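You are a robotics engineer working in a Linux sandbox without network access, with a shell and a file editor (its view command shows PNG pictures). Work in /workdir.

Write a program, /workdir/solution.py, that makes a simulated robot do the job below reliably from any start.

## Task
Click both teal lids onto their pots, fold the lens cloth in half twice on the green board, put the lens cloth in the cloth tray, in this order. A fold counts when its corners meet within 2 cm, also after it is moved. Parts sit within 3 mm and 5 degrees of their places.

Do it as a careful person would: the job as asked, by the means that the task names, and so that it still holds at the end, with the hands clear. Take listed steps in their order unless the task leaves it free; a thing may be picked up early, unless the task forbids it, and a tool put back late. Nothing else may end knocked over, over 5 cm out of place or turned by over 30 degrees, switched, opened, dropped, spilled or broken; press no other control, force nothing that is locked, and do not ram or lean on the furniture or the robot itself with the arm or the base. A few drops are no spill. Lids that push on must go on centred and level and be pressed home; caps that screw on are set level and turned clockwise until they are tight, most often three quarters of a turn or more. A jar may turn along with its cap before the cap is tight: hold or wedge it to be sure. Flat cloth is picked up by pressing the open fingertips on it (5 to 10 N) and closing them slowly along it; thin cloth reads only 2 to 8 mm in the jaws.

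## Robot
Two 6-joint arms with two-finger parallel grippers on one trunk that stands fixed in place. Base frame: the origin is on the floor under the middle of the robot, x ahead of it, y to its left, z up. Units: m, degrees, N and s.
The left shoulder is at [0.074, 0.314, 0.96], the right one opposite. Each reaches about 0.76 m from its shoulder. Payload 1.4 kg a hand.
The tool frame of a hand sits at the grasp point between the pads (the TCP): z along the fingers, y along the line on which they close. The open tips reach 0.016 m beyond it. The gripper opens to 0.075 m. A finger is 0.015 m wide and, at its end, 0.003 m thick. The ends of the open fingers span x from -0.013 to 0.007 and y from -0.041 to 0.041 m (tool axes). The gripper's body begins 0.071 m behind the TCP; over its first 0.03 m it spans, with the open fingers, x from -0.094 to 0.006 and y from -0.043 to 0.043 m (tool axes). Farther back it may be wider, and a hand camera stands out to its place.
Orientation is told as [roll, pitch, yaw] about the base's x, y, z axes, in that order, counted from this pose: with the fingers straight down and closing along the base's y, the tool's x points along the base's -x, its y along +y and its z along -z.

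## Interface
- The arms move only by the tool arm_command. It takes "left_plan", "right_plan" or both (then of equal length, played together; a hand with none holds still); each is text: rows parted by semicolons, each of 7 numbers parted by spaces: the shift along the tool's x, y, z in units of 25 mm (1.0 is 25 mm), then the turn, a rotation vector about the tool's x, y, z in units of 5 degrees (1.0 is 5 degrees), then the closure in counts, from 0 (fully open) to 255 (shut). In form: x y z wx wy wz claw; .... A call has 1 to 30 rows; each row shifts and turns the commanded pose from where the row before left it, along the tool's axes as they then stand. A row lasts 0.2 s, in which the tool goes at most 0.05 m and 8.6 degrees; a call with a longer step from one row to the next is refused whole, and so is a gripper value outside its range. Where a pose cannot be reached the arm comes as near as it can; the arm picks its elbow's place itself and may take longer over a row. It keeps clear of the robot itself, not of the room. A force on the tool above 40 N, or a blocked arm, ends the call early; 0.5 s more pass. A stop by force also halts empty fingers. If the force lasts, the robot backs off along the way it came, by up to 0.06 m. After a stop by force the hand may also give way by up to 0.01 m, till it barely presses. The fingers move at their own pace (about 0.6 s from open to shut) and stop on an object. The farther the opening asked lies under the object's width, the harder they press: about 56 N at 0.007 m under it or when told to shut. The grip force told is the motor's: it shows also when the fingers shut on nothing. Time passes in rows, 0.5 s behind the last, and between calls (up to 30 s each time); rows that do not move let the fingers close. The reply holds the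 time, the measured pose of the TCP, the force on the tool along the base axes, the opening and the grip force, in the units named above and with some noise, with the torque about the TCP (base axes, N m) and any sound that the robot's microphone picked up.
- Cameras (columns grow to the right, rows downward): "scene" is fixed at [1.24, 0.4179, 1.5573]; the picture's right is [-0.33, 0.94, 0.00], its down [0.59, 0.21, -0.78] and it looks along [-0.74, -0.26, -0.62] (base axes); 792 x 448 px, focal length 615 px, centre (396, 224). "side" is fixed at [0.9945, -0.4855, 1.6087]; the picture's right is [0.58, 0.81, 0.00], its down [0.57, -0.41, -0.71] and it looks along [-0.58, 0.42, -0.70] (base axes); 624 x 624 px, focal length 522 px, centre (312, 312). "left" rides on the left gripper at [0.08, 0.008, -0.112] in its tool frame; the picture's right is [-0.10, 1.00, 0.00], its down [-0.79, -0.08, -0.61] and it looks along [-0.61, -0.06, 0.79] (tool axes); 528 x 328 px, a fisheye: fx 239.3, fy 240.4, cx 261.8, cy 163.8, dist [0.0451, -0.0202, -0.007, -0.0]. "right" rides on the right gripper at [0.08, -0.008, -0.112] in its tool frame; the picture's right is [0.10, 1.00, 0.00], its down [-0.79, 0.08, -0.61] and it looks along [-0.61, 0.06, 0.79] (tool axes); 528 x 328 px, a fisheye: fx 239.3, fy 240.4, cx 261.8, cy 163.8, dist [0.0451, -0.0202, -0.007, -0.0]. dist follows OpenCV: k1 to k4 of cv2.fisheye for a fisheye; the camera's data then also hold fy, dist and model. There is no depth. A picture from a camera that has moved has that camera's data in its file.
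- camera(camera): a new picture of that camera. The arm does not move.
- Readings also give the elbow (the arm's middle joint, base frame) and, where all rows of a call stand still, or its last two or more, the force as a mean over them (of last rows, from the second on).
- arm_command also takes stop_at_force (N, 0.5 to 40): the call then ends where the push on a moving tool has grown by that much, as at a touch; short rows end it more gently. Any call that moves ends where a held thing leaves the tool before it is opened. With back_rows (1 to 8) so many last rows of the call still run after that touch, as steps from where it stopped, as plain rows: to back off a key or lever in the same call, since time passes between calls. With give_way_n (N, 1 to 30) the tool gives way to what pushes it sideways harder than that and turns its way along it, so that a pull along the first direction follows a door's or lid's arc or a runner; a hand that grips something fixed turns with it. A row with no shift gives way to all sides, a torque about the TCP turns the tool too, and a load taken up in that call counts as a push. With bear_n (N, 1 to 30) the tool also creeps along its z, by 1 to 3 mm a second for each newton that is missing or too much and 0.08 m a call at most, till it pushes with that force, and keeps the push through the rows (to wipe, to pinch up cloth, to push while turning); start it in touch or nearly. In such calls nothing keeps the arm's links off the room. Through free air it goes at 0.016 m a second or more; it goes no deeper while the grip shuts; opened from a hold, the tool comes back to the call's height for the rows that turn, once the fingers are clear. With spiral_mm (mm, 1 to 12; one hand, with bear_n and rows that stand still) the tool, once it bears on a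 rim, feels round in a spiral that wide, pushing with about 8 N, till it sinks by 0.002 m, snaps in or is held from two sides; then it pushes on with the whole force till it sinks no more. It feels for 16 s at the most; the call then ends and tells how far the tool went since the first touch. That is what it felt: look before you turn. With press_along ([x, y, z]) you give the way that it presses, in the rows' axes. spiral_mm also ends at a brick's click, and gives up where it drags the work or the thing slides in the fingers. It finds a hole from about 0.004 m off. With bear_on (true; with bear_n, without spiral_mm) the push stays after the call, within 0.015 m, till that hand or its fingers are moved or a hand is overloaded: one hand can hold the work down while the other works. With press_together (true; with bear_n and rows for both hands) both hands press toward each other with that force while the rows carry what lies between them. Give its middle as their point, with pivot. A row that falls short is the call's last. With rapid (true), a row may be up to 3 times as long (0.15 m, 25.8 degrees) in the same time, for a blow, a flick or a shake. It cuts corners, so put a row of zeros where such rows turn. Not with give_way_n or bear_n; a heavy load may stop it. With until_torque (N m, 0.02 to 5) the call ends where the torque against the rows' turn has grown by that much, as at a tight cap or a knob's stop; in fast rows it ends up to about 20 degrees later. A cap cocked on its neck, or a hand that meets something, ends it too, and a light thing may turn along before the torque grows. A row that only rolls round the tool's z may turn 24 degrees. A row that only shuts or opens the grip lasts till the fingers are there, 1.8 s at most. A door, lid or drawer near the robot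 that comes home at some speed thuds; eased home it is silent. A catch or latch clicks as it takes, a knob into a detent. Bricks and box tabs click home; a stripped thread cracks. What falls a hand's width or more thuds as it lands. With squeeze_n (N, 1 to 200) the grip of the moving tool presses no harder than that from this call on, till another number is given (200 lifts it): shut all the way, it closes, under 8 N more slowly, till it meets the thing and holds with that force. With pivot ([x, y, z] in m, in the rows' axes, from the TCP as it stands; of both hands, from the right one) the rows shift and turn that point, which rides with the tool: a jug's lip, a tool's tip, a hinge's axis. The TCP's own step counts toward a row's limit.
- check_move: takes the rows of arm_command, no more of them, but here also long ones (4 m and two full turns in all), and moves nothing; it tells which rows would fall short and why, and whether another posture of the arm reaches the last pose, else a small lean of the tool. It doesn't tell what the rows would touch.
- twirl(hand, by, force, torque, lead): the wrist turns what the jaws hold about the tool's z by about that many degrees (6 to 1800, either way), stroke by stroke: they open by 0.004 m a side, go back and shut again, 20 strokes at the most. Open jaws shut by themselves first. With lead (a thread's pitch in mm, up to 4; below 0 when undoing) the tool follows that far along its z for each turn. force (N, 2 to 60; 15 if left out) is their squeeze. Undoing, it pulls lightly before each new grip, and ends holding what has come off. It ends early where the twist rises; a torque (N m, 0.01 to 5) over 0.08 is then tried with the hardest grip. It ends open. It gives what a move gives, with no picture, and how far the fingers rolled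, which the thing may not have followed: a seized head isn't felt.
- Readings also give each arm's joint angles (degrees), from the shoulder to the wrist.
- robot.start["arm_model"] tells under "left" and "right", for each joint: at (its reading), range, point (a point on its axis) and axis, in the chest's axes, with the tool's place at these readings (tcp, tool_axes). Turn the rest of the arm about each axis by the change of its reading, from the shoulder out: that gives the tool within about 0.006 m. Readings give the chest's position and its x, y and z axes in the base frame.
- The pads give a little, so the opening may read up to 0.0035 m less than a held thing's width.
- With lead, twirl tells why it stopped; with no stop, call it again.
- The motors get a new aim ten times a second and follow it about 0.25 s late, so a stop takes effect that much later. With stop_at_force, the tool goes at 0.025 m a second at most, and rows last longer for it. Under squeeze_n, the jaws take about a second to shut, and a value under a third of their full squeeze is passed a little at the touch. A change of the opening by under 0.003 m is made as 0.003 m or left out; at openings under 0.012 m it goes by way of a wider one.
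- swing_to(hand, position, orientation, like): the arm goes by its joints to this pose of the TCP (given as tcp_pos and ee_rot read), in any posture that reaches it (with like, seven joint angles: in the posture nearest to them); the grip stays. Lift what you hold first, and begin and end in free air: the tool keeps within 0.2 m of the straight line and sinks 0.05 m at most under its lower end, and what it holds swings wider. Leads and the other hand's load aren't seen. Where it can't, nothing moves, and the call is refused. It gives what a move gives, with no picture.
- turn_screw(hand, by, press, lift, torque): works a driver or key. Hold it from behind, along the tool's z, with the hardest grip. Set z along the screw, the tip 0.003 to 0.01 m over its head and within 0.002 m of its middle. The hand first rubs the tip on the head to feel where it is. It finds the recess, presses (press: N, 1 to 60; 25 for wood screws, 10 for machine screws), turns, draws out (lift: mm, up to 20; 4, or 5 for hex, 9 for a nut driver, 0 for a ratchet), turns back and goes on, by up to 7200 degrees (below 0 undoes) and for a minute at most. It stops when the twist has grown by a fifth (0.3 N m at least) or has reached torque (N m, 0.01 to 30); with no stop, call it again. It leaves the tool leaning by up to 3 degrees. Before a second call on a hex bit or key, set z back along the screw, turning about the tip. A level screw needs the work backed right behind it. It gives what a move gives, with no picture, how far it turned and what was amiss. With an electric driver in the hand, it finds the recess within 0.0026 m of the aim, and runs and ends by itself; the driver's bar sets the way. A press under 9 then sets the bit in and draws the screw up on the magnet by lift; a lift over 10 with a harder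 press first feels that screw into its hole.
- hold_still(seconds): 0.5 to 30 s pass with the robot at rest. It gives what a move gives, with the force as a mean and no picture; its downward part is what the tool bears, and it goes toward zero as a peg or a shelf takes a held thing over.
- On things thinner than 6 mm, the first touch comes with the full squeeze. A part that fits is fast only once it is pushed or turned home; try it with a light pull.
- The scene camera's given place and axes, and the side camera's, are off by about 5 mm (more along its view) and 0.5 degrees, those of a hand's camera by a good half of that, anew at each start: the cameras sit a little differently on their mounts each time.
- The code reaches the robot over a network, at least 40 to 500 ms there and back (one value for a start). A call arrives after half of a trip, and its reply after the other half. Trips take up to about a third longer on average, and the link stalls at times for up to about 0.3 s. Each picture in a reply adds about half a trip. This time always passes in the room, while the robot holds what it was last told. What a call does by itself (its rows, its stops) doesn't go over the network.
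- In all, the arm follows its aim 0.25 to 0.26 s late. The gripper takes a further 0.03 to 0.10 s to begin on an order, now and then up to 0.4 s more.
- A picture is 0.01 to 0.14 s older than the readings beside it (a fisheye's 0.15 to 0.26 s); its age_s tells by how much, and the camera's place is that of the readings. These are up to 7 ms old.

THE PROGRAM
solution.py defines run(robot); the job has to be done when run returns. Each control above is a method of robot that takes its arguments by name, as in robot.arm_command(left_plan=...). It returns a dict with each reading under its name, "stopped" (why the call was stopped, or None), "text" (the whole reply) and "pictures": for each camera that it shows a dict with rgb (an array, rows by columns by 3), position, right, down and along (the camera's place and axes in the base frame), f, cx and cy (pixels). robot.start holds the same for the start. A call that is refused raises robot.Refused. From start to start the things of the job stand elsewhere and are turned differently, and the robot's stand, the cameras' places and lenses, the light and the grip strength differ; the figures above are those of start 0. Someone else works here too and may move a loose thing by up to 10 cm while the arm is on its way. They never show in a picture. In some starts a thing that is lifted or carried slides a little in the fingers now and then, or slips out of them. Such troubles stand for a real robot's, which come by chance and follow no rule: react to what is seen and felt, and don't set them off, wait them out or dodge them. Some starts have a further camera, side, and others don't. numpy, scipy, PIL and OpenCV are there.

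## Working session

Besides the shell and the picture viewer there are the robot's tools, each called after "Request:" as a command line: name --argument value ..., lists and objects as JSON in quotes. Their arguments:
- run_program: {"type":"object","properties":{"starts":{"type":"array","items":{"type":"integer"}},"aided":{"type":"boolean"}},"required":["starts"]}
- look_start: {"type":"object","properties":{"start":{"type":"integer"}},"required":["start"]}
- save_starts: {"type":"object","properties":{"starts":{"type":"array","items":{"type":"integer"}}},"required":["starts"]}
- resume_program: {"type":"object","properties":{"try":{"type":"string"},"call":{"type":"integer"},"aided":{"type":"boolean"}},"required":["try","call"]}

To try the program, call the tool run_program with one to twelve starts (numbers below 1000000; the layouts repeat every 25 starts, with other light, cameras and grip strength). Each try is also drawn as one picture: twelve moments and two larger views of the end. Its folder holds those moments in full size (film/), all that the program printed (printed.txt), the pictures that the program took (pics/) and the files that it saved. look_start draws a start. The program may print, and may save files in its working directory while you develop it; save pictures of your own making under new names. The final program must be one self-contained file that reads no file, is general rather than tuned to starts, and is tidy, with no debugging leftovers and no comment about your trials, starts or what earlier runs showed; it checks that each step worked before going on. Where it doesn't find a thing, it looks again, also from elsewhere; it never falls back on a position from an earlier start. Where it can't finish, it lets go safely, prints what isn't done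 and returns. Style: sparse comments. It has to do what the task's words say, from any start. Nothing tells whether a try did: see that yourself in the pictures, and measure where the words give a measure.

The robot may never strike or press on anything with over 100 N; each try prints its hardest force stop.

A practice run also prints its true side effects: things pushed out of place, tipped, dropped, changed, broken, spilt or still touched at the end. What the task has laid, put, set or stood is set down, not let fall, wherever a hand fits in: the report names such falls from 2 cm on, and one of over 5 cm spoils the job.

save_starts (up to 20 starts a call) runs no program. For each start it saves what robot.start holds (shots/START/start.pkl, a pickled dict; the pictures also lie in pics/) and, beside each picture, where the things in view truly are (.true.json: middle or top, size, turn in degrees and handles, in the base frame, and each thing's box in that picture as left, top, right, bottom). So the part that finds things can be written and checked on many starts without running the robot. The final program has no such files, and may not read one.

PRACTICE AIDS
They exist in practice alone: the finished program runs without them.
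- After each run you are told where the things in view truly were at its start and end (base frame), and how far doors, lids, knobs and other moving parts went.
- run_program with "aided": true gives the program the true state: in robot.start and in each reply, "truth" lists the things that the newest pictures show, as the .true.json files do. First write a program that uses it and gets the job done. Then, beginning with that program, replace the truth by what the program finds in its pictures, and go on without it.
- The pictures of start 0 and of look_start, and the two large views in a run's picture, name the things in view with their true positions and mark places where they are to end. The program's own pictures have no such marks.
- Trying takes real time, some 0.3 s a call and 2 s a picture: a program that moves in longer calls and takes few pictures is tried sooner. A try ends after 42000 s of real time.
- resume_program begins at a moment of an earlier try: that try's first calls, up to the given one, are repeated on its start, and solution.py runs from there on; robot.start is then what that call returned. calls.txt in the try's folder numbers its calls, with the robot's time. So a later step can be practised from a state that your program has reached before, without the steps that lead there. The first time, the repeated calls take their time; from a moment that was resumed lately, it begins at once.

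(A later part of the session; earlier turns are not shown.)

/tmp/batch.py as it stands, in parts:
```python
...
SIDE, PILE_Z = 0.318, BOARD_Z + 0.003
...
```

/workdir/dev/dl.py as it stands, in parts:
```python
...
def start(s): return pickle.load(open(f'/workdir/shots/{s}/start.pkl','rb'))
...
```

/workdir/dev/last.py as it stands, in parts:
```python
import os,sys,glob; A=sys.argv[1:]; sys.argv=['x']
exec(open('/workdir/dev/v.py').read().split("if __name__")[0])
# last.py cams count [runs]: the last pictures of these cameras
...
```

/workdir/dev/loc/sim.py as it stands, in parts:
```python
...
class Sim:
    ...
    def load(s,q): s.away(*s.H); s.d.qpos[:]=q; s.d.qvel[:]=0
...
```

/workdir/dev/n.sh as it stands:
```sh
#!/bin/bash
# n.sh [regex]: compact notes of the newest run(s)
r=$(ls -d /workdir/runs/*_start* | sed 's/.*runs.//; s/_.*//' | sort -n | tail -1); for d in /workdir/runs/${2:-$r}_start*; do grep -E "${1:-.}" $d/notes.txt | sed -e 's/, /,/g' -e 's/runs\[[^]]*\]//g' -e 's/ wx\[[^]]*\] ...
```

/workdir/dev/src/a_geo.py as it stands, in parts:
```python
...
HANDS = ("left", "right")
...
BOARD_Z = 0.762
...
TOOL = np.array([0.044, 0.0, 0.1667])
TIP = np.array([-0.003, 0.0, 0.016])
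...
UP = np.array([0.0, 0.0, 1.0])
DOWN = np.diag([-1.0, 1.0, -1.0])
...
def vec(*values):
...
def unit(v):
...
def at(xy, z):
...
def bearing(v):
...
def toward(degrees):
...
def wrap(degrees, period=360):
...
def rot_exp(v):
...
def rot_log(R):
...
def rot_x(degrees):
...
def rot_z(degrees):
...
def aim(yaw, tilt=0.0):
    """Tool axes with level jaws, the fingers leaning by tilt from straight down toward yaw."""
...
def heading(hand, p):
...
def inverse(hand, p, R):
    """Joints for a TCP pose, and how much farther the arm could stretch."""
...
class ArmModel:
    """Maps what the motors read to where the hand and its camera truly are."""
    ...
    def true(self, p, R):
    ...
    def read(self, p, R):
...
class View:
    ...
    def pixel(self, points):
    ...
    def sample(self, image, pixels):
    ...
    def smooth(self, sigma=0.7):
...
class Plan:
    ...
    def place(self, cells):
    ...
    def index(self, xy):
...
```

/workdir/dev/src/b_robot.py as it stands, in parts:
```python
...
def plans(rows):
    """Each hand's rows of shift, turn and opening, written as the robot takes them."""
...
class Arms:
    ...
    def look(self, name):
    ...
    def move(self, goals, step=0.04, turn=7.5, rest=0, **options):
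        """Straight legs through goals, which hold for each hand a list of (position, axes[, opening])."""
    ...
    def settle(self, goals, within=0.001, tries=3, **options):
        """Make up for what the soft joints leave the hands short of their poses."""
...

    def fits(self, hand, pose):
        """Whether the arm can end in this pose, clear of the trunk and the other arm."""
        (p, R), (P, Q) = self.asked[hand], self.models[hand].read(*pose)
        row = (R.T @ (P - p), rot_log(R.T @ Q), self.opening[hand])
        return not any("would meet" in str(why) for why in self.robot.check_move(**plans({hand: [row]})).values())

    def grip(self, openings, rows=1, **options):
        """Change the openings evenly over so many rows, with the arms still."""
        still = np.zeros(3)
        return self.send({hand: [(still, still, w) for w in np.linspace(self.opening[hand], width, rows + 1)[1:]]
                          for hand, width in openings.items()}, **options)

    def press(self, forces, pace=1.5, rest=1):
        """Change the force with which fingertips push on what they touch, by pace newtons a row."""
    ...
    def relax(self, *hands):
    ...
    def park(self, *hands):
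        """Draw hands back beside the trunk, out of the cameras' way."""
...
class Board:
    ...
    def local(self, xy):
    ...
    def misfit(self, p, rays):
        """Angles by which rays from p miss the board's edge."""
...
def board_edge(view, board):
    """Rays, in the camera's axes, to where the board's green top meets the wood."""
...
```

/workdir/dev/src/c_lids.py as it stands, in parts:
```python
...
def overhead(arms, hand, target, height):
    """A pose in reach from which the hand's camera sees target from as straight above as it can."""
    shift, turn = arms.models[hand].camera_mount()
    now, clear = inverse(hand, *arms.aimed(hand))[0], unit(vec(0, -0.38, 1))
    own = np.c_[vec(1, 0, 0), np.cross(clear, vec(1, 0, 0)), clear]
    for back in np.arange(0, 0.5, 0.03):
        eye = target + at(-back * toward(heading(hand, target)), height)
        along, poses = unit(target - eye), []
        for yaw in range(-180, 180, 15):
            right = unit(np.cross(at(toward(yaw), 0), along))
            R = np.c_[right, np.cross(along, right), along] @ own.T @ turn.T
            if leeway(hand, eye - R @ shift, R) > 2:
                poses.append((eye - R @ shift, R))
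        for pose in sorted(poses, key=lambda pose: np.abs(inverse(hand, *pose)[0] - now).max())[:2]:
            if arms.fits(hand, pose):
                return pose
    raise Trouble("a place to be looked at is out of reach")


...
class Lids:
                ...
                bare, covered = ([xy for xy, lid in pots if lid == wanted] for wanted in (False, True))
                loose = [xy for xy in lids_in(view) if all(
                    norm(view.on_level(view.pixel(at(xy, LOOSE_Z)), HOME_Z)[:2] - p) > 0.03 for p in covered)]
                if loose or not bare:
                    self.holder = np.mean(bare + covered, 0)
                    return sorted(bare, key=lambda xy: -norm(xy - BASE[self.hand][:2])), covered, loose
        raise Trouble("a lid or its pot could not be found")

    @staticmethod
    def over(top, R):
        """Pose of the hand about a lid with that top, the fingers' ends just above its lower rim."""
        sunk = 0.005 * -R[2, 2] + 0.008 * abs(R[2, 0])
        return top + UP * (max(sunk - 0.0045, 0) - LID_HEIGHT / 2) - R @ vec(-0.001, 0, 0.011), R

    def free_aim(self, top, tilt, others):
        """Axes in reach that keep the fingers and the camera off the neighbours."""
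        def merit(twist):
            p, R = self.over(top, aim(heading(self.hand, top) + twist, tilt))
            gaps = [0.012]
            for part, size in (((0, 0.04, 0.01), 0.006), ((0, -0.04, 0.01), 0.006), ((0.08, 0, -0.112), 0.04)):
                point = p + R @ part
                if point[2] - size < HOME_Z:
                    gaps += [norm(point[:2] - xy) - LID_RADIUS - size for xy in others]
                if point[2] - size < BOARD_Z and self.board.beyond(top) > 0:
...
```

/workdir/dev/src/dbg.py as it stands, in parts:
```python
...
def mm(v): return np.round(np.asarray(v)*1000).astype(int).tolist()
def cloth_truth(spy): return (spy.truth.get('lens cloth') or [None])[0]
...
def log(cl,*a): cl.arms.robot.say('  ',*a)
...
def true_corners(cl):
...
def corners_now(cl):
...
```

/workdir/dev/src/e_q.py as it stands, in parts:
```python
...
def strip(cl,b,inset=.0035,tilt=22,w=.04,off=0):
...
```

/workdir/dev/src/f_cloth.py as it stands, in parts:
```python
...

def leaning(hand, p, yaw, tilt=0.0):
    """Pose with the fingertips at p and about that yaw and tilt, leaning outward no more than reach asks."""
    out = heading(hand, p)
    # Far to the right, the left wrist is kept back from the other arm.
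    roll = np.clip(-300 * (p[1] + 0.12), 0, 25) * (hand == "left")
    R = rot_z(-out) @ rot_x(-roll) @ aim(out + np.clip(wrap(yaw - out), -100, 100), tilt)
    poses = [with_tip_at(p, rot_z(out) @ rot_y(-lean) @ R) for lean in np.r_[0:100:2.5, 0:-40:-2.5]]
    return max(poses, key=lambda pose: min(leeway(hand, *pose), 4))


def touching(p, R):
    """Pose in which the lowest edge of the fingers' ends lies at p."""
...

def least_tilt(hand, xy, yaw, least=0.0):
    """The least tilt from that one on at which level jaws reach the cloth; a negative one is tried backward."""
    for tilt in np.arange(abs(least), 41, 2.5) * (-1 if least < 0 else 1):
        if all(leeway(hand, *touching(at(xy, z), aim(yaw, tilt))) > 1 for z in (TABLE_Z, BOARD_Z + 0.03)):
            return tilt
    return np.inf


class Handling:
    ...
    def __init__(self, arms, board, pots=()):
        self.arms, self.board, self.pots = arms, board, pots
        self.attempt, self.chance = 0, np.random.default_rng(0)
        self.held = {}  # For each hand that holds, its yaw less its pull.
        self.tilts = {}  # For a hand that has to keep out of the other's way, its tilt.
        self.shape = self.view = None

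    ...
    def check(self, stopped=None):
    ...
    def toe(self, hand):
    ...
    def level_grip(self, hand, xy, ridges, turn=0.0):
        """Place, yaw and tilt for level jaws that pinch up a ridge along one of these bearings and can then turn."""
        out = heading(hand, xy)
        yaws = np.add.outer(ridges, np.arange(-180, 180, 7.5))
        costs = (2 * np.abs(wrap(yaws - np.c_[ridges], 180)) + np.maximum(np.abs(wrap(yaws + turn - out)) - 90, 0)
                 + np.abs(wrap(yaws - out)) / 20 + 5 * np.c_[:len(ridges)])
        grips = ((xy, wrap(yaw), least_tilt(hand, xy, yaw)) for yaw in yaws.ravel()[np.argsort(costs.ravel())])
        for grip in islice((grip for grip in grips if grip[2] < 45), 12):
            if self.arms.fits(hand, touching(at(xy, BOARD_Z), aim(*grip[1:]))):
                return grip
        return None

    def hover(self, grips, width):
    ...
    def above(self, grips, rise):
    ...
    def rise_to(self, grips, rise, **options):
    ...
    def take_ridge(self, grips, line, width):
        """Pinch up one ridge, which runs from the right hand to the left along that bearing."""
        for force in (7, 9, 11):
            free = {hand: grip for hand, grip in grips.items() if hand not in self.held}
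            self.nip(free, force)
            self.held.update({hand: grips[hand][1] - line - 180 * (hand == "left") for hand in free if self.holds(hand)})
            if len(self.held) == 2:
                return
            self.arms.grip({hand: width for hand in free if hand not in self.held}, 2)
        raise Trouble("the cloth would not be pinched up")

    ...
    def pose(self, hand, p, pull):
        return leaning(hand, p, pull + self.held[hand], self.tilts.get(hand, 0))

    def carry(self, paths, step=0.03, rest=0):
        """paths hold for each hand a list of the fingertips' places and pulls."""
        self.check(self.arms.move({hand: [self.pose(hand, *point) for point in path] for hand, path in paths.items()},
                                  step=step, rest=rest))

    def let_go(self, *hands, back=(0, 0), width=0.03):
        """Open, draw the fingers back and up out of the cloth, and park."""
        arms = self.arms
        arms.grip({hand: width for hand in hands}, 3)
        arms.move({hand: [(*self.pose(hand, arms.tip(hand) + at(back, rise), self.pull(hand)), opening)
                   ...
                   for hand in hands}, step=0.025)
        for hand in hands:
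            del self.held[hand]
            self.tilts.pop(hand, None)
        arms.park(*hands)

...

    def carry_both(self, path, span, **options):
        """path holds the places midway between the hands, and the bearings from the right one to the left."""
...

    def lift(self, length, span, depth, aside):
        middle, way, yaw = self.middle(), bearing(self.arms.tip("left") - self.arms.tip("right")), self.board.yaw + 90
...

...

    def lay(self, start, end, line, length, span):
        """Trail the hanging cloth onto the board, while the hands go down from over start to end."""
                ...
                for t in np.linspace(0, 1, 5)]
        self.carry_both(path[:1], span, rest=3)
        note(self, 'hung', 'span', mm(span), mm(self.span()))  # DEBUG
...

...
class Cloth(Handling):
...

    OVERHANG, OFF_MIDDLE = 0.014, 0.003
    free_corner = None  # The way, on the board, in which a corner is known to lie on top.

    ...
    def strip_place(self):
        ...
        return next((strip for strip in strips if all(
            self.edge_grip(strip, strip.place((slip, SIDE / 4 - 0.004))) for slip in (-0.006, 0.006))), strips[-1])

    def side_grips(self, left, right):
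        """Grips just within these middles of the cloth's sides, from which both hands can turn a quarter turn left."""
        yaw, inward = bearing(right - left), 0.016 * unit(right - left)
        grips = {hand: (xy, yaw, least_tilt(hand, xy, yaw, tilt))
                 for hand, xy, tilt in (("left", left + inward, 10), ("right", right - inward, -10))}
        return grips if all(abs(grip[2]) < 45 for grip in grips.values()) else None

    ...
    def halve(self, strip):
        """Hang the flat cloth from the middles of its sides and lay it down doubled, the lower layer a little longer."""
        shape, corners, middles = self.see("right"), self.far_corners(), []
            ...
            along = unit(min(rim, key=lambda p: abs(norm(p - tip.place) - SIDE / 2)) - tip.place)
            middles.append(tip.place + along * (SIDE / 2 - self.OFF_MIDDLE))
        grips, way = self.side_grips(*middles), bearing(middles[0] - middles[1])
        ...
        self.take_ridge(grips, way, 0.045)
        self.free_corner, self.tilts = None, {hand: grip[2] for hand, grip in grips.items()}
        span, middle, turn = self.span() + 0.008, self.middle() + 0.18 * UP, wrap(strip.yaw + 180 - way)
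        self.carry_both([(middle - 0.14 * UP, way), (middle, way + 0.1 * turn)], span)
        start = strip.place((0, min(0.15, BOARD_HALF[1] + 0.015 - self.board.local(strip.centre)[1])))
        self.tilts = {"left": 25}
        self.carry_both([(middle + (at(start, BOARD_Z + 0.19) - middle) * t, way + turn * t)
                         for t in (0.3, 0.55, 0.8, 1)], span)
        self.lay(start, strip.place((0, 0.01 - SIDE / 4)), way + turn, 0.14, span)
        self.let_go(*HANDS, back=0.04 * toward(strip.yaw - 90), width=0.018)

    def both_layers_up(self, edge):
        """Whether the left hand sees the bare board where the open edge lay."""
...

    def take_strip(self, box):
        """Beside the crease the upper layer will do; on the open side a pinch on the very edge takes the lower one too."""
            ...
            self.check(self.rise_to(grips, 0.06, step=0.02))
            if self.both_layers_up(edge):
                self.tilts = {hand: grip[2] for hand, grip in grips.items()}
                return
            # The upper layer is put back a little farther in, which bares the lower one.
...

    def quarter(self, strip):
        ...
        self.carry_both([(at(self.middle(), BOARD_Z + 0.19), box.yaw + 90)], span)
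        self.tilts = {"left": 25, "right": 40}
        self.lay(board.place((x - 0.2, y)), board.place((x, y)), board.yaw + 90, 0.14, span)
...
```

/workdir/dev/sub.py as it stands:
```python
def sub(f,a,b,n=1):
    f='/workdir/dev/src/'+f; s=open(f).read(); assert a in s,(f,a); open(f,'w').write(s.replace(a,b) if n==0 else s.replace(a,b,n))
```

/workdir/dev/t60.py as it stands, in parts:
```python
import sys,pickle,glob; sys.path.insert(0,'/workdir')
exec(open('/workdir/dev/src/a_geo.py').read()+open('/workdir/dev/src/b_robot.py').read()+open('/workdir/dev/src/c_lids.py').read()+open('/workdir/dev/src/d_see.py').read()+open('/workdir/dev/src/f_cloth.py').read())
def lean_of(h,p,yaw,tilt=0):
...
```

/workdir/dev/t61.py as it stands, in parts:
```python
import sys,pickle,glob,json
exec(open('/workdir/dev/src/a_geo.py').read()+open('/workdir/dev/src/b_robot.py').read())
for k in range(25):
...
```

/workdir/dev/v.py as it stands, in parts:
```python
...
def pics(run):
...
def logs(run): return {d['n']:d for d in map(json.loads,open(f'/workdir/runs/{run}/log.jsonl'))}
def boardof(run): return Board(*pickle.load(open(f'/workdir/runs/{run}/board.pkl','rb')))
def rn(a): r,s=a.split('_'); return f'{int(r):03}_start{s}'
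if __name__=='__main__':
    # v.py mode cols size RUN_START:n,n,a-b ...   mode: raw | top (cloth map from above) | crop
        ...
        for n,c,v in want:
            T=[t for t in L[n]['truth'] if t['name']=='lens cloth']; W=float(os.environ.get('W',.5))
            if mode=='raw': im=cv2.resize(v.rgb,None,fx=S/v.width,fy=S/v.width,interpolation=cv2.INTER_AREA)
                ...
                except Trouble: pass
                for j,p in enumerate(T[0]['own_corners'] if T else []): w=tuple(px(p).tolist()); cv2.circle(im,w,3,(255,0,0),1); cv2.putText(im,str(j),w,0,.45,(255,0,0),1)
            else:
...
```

View /workdir/dev/s1.png

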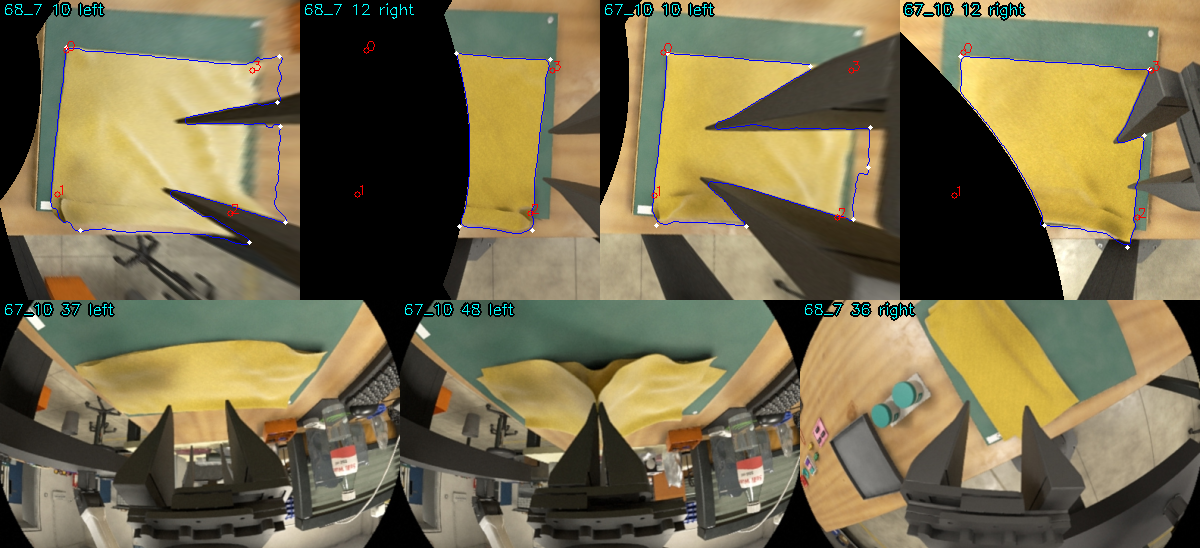

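```bash
cd /workdir/dev; cat > cm.py <<'EOF'
import sys
exec(open('/workdir/dev/v.py').read().split("if __name__")[0])
for a in sys.argv[1:]:
    run,r=a.split(':'); run=rn(run); lo,hi=map(int,r.split('-')); B=boardof(run); last=None
    for n,d in logs(run).items():
        T=[t for t in d['truth'] if t['name']=='lens cloth']
        if lo<=n<=hi and T:
            P=np.array(T[0]['own_corners']); s=str(np.round(np.c_[B.local(P),P[:,2]-.762]*1000).astype(int).tolist()).replace(' ','')
            if s!=last: print(a.split(':')[0],n,s,d.get('left_width'),d.get('right_width')); last=s
EOF
python3 cm.py 168_7:12-24 167_10:12-25
```

```text
168_7 12 [[94,141,1],[-146,144,7],[-164,-146,10],[76,-170,3]] None None
168_7 17 [[64,155,1],[-142,141,8],[-142,-160,7],[71,-162,2]] 0.0041 0.0017
168_7 18 [[64,154,1],[-140,141,8],[-142,-160,7],[71,-161,3]] 0.002 0.0017
168_7 19 [[61,156,1],[-140,141,8],[-141,-160,7],[67,-161,3]] 0.002 0.0017
168_7 20 [[-88,159,76],[-87,137,39],[-76,-172,71],[-64,-154,61]] 0.002 0.0017
168_7 21 [[-203,169,79],[-179,170,40],[120,168,86],[107,196,70]] 0.002 0.0017
168_7 22 [[-199,168,54],[-175,170,16],[122,162,74],[110,200,57]] 0.002 0.0017
168_7 23 [[-198,166,55],[-175,168,17],[123,165,74],[111,201,57]] None None
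168_7 24 [[-197,121,12],[-180,159,1],[119,137,9],[100,150,1]] 0.002 0.0017
167_10 12 [[100,145,1],[-138,146,2],[-155,-161,2],[91,-169,13]] None None
167_10 18 [[85,148,1],[-116,143,2],[-135,-162,2],[81,-167,12]] 0.0018 0.0018
167_10 19 [[85,148,1],[-116,143,2],[-135,-162,2],[79,-167,12]] 0.0018 0.0018
167_10 20 [[82,148,1],[-116,142,2],[-131,-162,2],[75,-166,13]] 0.0018 0.0018
167_10 21 [[-77,145,51],[-87,140,60],[-55,-160,55],[-39,-158,56]] 0.0018 0.0018
167_10 22 [[-152,82,45],[-148,67,56],[150,59,72],[148,78,63]] 0.0018 0.0018
167_10 23 [[-150,85,28],[-145,71,38],[152,49,55],[151,80,45]] 0.0018 0.0018
167_10 24 [[-150,85,28],[-145,71,38],[152,49,55],[151,81,45]] None None
167_10 25 [[-164,8,1],[-155,6,2],[156,-17,1],[147,6,8]] 0.0021 0.0018
```

```bash
cd /workdir/dev; cat > lv.py <<'EOF'
import sys
exec(open('/workdir/dev/v.py').read().split("if __name__")[0])
def fit(v,B):
    rays=board_edge(v,B); p0,R0=v.tool; W=p0-R0@TOOL
    def pose(x):
        Q=rot_exp(np.radians(2*x[:3])); t=.004*x[3:]
        return (lambda p:W+Q@(p-W)+t),Q
    def cost(x,s):
        f,Q=pose(x); m=B.misfit(f(v.p),rays@(Q@v.R).T)*v.focal[0]
        return np.r_[.35*np.sign(m)*s*np.sqrt(np.log1p((m/s)**2)),x]
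    x=np.zeros(6)
    for s in(12,3,1.2): r=least_squares(cost,x,args=(s,)); x=r.x
    f,Q=pose(x); m=B.misfit(f(v.p),rays@(Q@v.R).T)*v.focal[0]; m0=B.misfit(v.p,rays@v.R.T)*v.focal[0]
    sd=np.sqrt(np.diag(np.linalg.inv(r.jac.T@r.jac)))
    tip=p0+R0@TIP
    return f'n{len(m)} med {np.median(abs(m0)):.1f}->{np.median(abs(m)):.1f} rot {np.round(2*x[:3],1)} sd {np.round(2*sd[:3],1)} tip {np.round((f(tip)-tip)*1000)} q {np.round(inverse(c,*v.tool)[0])}'
for a in sys.argv[1:]:
    run,r=a.split(':'); run=rn(run); B=boardof(run); lo,hi=map(int,r.split('-'))
    for n,c,v in pics(run):
        if lo<=n<=hi and c in HANDS: print(a.split(':')[0],n,c,re.sub(r' +',' ',fit(v,B)))
EOF
python3 lv.py 168_7:0-40 167_10:0-40 160_8:0-45 166_10:8-13
```

```text
168_7 6 right n106 med 0.9->0.5 rot [ 0. -0.1 0. ] sd [0.6 0.5 0.7] tip [0. 0. 0.] q [ 35. 32. 69. 71. -17. -94.]
168_7 10 left n297 med 2.4->0.2 rot [ 0. -0.5 0.5] sd [0.2 0.4 0.3] tip [ 2. 1. -1.] q [-26. 58. 48. 57. -33. 65.]
168_7 12 right n266 med 3.6->0.5 rot [-0.1 0.2 -0.5] sd [0.5 0.6 0.3] tip [ 1. -4. -1.] q [-7. 40. 80. 60. 10. 89.]
168_7 36 right n98 med 2.6->0.2 rot [ 0.5 -0.2 -0.2] sd [0.5 0.7 0.8] tip [0. 1. 0.] q [ 39. 41. 55. 73. -17. -106.]
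167_10 6 right n91 med 0.6->0.2 rot [0.2 1.9 0.8] sd [0.6 0.8 0.6] tip [-6. 2. -2.] q [ 53. 43. 49. 81. -15. -107.]
167_10 10 left n321 med 3.9->0.2 rot [-0.1 -0.2 0.6] sd [0.3 0.5 0.2] tip [ 1. 3. -0.] q [-19. 35. 85. 57. -10. 76.]
167_10 12 right n169 med 4.1->0.3 rot [-0.1 -0.5 -0.6] sd [0.4 0.8 0.5] tip [ 3. -2. 1.] q [ 7. 43. 89. 57. 39. 76.]
167_10 33 right n97 med 13.1->1.6 rot [18.7 0.4 3. ] sd [0.4 0.6 0.8] tip [-8. 53. 44.] q [15. 41. 54. 80. 18. 95.]
167_10 37 left n155 med 53.2->2.7 rot [-18.6 -0.1 3. ] sd [0.6 0.6 0.8] tip [ 7. -60. 39.] q [-24. 48. 66. 54. -31. 67.]
160_8 6 right n109 med 13.5->0.9 rot [ 2.3 -4.7 0.7] sd [0.6 0.5 0.6] tip [15. 8. 7.] q [ 44. 29. 73. 74. -17. -101.]
160_8 10 left n323 med 2.9->0.2 rot [-0.1 -0.5 0.3] sd [0.5 0.5 0.2] tip [ 2. 2. -0.] q [-30. 51. 57. 64. -13. 60.]
160_8 12 right n267 med 2.5->4.6 rot [ 2.2 -4.3 2.9] sd [0.6 0.6 0.5] tip [20. 4. 10.] q [ 12. 38. 80. 64. -15. 101.]
160_8 37 right n129 med 26.4->25.1 rot [ 0.1 -0.2 -0.3] sd [0.6 0.5 0.7] tip [ 0. -0. 1.] q [ 42. 36. 62. 77. -16. -102.]
160_8 42 left n222 med 30.5->1.9 rot [14.6 -5.9 4.5] sd [0.9 0.6 0.5] tip [ 26. 64. -17.] q [-27. 53. 58. 52. -31. 60.]
160_8 44 right n187 med 7.8->6.7 rot [-0. -0.1 -0.7] sd [0.2 0.3 0.5] tip [ 3. -0. -1.] q [ 11. 39. 82. 50. 34. -73.]
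166_10 12 left n322 med 4.1->0.2 rot [-0.1 -0.3 0.6] sd [0.3 0.5 0.2] tip [ 1. 3. -1.] q [-18. 33. 88. 55. -15. 77.]
```

```bash
cd /workdir/dev; cat > lv2.py <<'EOF'
import sys
exec(open('/workdir/dev/v.py').read().split("if __name__")[0])
for a in sys.argv[1:]:
    run,r=a.split(':'); s=run.split('_')[1]; run=rn(run); lo,hi=map(int,r.split('-')); B=boardof(run)
    m,_,_,_=pickle.load(open(f'/workdir/dev/cal/{s}.pkl','rb')); st=pickle.load(open(f'/workdir/shots/{s}/start.pkl','rb'))
    M={h:ArmModel(h,st) for h in HANDS}
    for h in HANDS: M[h].errors,M[h].mount=m[h]
    for h in HANDS:
        o=[]
        for n,d in logs(run).items():
            if lo<=n<=hi and d['call']=='arm_command':
                p,R=M[h].true(np.array(d[h+'_tcp_pos']),Rotation.from_euler('xyz',d[h+'_ee_rot'],degrees=True).as_matrix()@DOWN)
                y=R[:,1]*np.sign(R[0,1]); t=p+R@TIP
                o.append(f"{n}:{np.degrees(np.arcsin(y[2])):.1f}/x{t[0]*1000:.0f}/z{(t[2]-.762)*1000:.0f}/w{d[h+'_width']*1000:.0f}")
        print(a.split(':')[0],h[0],' '.join(o))
EOF
python3 lv2.py 168_7:13-19 167_10:13-20 160_8:13-22 164_7:13-22 165_10:13-21
```

```text
168_7 l 13:0.2/x522/z26/w45 14:0.1/x523/z20/w45 15:-0.2/x524/z10/w45 16:-0.2/x523/z7/w45 17:0.4/x526/z7/w4 18:0.6/x526/z9/w2 19:-0.7/x520/z23/w2
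168_7 r 13:0.6/x509/z23/w45 14:0.2/x507/z16/w45 15:-0.1/x507/z5/w45 16:-0.2/x508/z3/w45 17:-0.3/x508/z3/w2 18:-0.3/x508/z4/w2 19:-0.3/x506/z22/w2
167_10 l 13:0.4/x452/z24/w46 14:0.2/x451/z18/w46 15:0.2/x451/z18/w46 16:-0.1/x450/z7/w46 17:-0.2/x449/z6/w46 18:-0.4/x449/z6/w2 19:-0.2/x449/z7/w2 20:-0.8/x448/z18/w2
167_10 r 13:-0.2/x431/z24/w46 14:-0.2/x431/z23/w46 15:0.0/x430/z22/w46 16:0.4/x430/z11/w46 17:0.1/x428/z4/w46 18:-0.2/x428/z4/w2 19:-0.0/x429/z8/w2 20:-0.3/x429/z29/w2
160_8 l 13:0.7/x483/z25/w44 14:0.2/x481/z18/w44 15:0.1/x479/z17/w44 16:-0.3/x478/z7/w44 17:-0.3/x477/z5/w44 18:-0.0/x480/z8/w19 19:-0.4/x478/z5/w19 20:-0.4/x479/z5/w2 21:-0.2/x479/z8/w2 22:-0.6/x477/z19/w2
160_8 r 13:0.7/x479/z25/w45 14:-0.1/x474/z18/w45 15:-0.2/x473/z18/w45 16:0.1/x475/z7/w45 17:-0.1/x474/z6/w45 18:-0.2/x473/z7/w19 19:-0.4/x472/z6/w19 20:-0.5/x472/z6/w2 21:-0.5/x472/z7/w2 22:-0.1/x473/z22/w2
164_7 l 15:0.5/x523/z28/w45 16:-0.1/x524/z20/w45 17:-0.1/x525/z20/w45 18:0.2/x526/z13/w45 19:-0.3/x524/z7/w45 20:-0.4/x525/z7/w2 21:-0.5/x525/z10/w2 22:0.2/x524/z27/w2
164_7 r 15:0.3/x510/z25/w45 16:0.3/x509/z18/w45 17:0.3/x508/z18/w45 18:0.3/x509/z7/w45 19:0.0/x508/z6/w45 20:-0.4/x507/z6/w8 21:-0.4/x506/z7/w8 22:-0.7/x508/z17/w8
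165_10 l 15:0.6/x455/z25/w46 16:0.1/x452/z18/w46 17:0.0/x453/z7/w46 18:-0.0/x452/z6/w46 19:0.1/x452/z6/w2 20:0.1/x453/z7/w2 21:-0.7/x449/z19/w2
165_10 r 15:0.5/x447/z25/w46 16:0.2/x446/z18/w46 17:0.0/x445/z7/w46 18:-0.4/x444/z6/w45 19:-0.5/x444/z6/w2 20:-0.3/x444/z8/w2 21:-0.8/x444/z18/w2
```

```bash
cd /workdir/dev; cat > src/g_k.py <<'EOF'

def P4(cl):
    cl.arms.robot.hold_still(seconds=.5); return true_corners(cl)
def trials(cl,opts,reps=2):
    a=cl.arms; B=cl.board; a.look('scene'); a.park(*HANDS); quiet=globals()['log']; rng=np.random.default_rng(1)
    for width,force,tl,tr,ry,rows in opts:
        out=[]
        for k in range(reps):
            P=P4(cl); L,R=[P[P[:,1]*s>0] for s in(1,-1)]; L,R=L[np.argsort(-L[:,0])],R[np.argsort(-R[:,0])]; dx=rng.uniform(-.01,.01)
            m=[B.place(Q[0,:2]+unit(Q[1,:2]-Q[0,:2])*(.155+dx)) for Q in(L,R)]; yaw=bearing(m[1]-m[0]); i=.022*unit(m[1]-m[0])
            g={'left':(m[0]+i,yaw,least_tilt('left',m[0]+i,yaw,tl)),'right':(m[1]-i,yaw+ry,least_tilt('right',m[1]-i,yaw+ry,tr))}
            cl.hover(g,width); cl.rise_to(g,.018,step=.03,rest=1); a.settle(cl.above(g,.015),.0015,1); cl.rise_to(g,.003,step=.008)
            a.press({h:-force*UP for h in HANDS},pace=2); a.grip({h:0. for h in HANDS},rows,squeeze_n=200); a.grip({h:0. for h in HANDS},1); a.relax(*HANDS)
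            Q=P4(cl); cl.rise_to(g,.02,step=.012,rest=1); o=[]
            for h,s in zip(HANDS,(1,-1)):
                j=np.flatnonzero(P[:,1]*s>0); j=j[np.argsort(-P[j,0])]; d=mm(np.abs((Q-P)[j,0])); o.append(f"{d[0]}/{d[1]}{'' if .0009<a.width(h)<.004 else '!w%d'%round(a.width(h)*1000)}")
            out.append(' '.join(o))
            cl.rise_to(g,.004,step=.012); a.press({h:-7*UP for h in HANDS},pace=3); a.grip({h:width+.004 for h in HANDS},4); a.relax(*HANDS); cl.rise_to(g,.04)
        log(cl,(width,force,float(g['left'][2]),float(g['right'][2]),ry,rows),' | '.join(out),'top',mm(cloth_truth(a.robot)['top_z']-BOARD_Z))
EOF
./x 'reheld(cl); guarded(lambda:trials(cl,[(.03,7,10,-10,0,5),(.024,7,10,-10,0,5),(.03,12,10,-10,0,5),(.045,12,10,-10,0,5),(.045,7,0,0,0,5),(.045,7,10,-10,0,12),(.045,7,10,-10,0,5)]))' g_k.py
```

```text
built
```

Request:
resume_program --try "149_start8" --call 211 --aided true

```text
start 8: the program ran to its end; ended at 660 s after 227 calls; force stops 0; side effects: none; picture: runs/169_start8/film.png
truly, at the start (base frame, m): lens pad holder middle [0.548, 0.194, 0.774], turned -89.0 degrees; teal lid middle [0.439, 0.269, 0.756], turned -108.0 degrees; teal lid middle [0.451, 0.156, 0.756], turned -110.0 degrees; lens cloth middle [0.478, -0.4, 0.774], its own corners [[0.576, -0.399, 0.757], [0.509, -0.465, 0.751], [0.507, -0.44, 0.76], [0.416, -0.283, 0.751]], 27% lying open; green board top [0.514, -0.088, 0.762], turned -92.0 degrees; cloth tray top [0.478, 0.444, 0.754], turned -87.0 degrees; cloth tray middle [0.478, 0.444, 0.76], turned -87.0 degrees; green board middle [0.514, -0.088, 0.756], turned -92.0 degrees
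truly, at the end (base frame, m): lens pad holder middle [0.547, 0.194, 0.774], turned -90.0 degrees; teal lid middle [0.547, 0.234, 0.797], turned -111.0 degrees; teal lid middle [0.547, 0.154, 0.797], turned -166.0 degrees; lens cloth middle [0.426, -0.098, 0.767], its own corners [[0.565, 0.042, 0.763], [0.344, 0.054, 0.762], [0.329, -0.247, 0.776], [0.504, -0.266, 0.763]], 63% lying open; green board top [0.514, -0.088, 0.762], turned -92.0 degrees; cloth tray top [0.478, 0.444, 0.754], turned -87.0 degrees; green board middle [0.514, -0.088, 0.756], turned -92.0 degrees; relay middle [0.649, -0.396, 0.765], turned -82.0 degrees; relay middle [0.685, -0.391, 0.765], turned -82.0 degrees; terminal block middle [0.657, -0.438, 0.76], turned -82.0 degrees; open parts tray middle [0.675, -0.435, 0.767], turned -82.0 degrees; terminal block middle [0.689, -0.433, 0.76], turned -82.0 degrees; capacitor middle [0.664, -0.479, 0.77], turned -82.0 degrees; cloth tray middle [0.478, 0.444, 0.76], turned -87.0 degrees; capacitor middle [0.697, -0.475, 0.77], turned -82.0 degrees; antistatic bag middle [0.38, -0.66, 0.761], turned -100.0 degrees
```

Request:
resume_program --try "149_start7" --call 161 --aided true

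```text
start 7: the program ran to its end; ended at 652 s after 227 calls; force stops 0; side effects: none; picture: runs/170_start7/film.png
truly, at the start (base frame, m): lens pad holder middle [0.591, 0.16, 0.774], turned -89.0 degrees; teal lid middle [0.484, 0.226, 0.756], turned -87.0 degrees; teal lid middle [0.505, 0.114, 0.756], turned -105.0 degrees; lens cloth middle [0.495, -0.408, 0.77], its own corners [[0.592, -0.36, 0.753], [0.571, -0.466, 0.751], [0.52, -0.526, 0.751], [0.403, -0.349, 0.751]], 31% lying open; green board top [0.566, -0.145, 0.762], turned -93.0 degrees; cloth tray top [0.532, 0.411, 0.754], turned -98.0 degrees; green board middle [0.566, -0.145, 0.756], turned -93.0 degrees; cloth tray middle [0.532, 0.411, 0.76], turned -98.0 degrees
truly, at the end (base frame, m): lens pad holder middle [0.588, 0.16, 0.774], turned -89.0 degrees; teal lid middle [0.589, 0.12, 0.797], turned -96.0 degrees; teal lid middle [0.587, 0.2, 0.797], turned -90.0 degrees; lens cloth middle [0.491, -0.146, 0.767], its own corners [[0.623, 0.01, 0.763], [0.432, -0.015, 0.783], [0.429, -0.299, 0.777], [0.58, -0.303, 0.765]], 63% lying open; green board top [0.566, -0.145, 0.762], turned -93.0 degrees; cloth tray top [0.532, 0.411, 0.754], turned -98.0 degrees; green board middle [0.566, -0.145, 0.756], turned -93.0 degrees; relay middle [0.699, -0.446, 0.765], turned -82.0 degrees; relay middle [0.735, -0.441, 0.765], turned -82.0 degrees; terminal block middle [0.707, -0.488, 0.76], turned -82.0 degrees; open parts tray middle [0.725, -0.485, 0.767], turned -82.0 degrees; terminal block middle [0.739, -0.483, 0.76], turned -82.0 degrees; capacitor middle [0.714, -0.529, 0.77], turned -82.0 degrees; capacitor middle [0.747, -0.525, 0.77], turned -82.0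 degrees; water bottle middle [0.848, -0.362, 0.864], turned -125.0 degrees; antistatic bag middle [0.43, -0.71, 0.761], turned -100.0 degrees
```

```bash
cd /workdir/dev; C=200 ./n.sh . 169 | grep -v STOP; echo; C=200 ./n.sh . 170 | grep -v STOP
```

```text
[35] (0.03,7,10.0,-10.0,0,5) 3/0!w0 5/1!w0 | 0/1!w0 5/18!w8 top 19
[67] (0.024,7,10.0,-10.0,0,5) 3/1!w0 4/9 | 0/3 0/1!w0 top 31
[99] (0.03,12,10.0,-10.0,0,5) 1/2 33/0 | 1/2 0/1 top 25
[131] (0.045,12,10.0,-10.0,0,5) 0/1 1/16 | 15/12 19/3 top 34
[163] (0.045,7,0.0,0.0,0,5) 14/13 8/7!w11 | 0/5 3/31 top 29
[195] (0.045,7,10.0,-10.0,0,12) 3/3 9/2!w9 | 0/9 0/1 top 32
[227] (0.045,7,10.0,-10.0,0,5) 1/10 9/7 | 8/13 2/0 top 36

[35] (0.03,7,37.5,-10.0,0,5) 7/8!w0 2/27 | 24/11 5/4 top 18
[67] (0.024,7,20.0,-10.0,0,5) 8/1 2/1 | 0/3!w0 1/3!w0 top 19
[99] (0.03,12,22.5,-10.0,0,5) 6/3 0/3!w0 | 1/19 1/4!w0 top 25
[131] (0.045,12,25.0,-10.0,0,5) 1/8 10/20 | 2/14 3/1 top 28
[163] (0.045,7,30.0,0.0,0,5) 0/16 3/12 | 0/18 0/12 top 30
[195] (0.045,7,27.5,-10.0,0,12) 0/9 0/12 | 12/12 7/15 top 28
[227] (0.045,7,20.0,-10.0,0,5) 0/16 11/12 | 1/17 0/9 top 25
```

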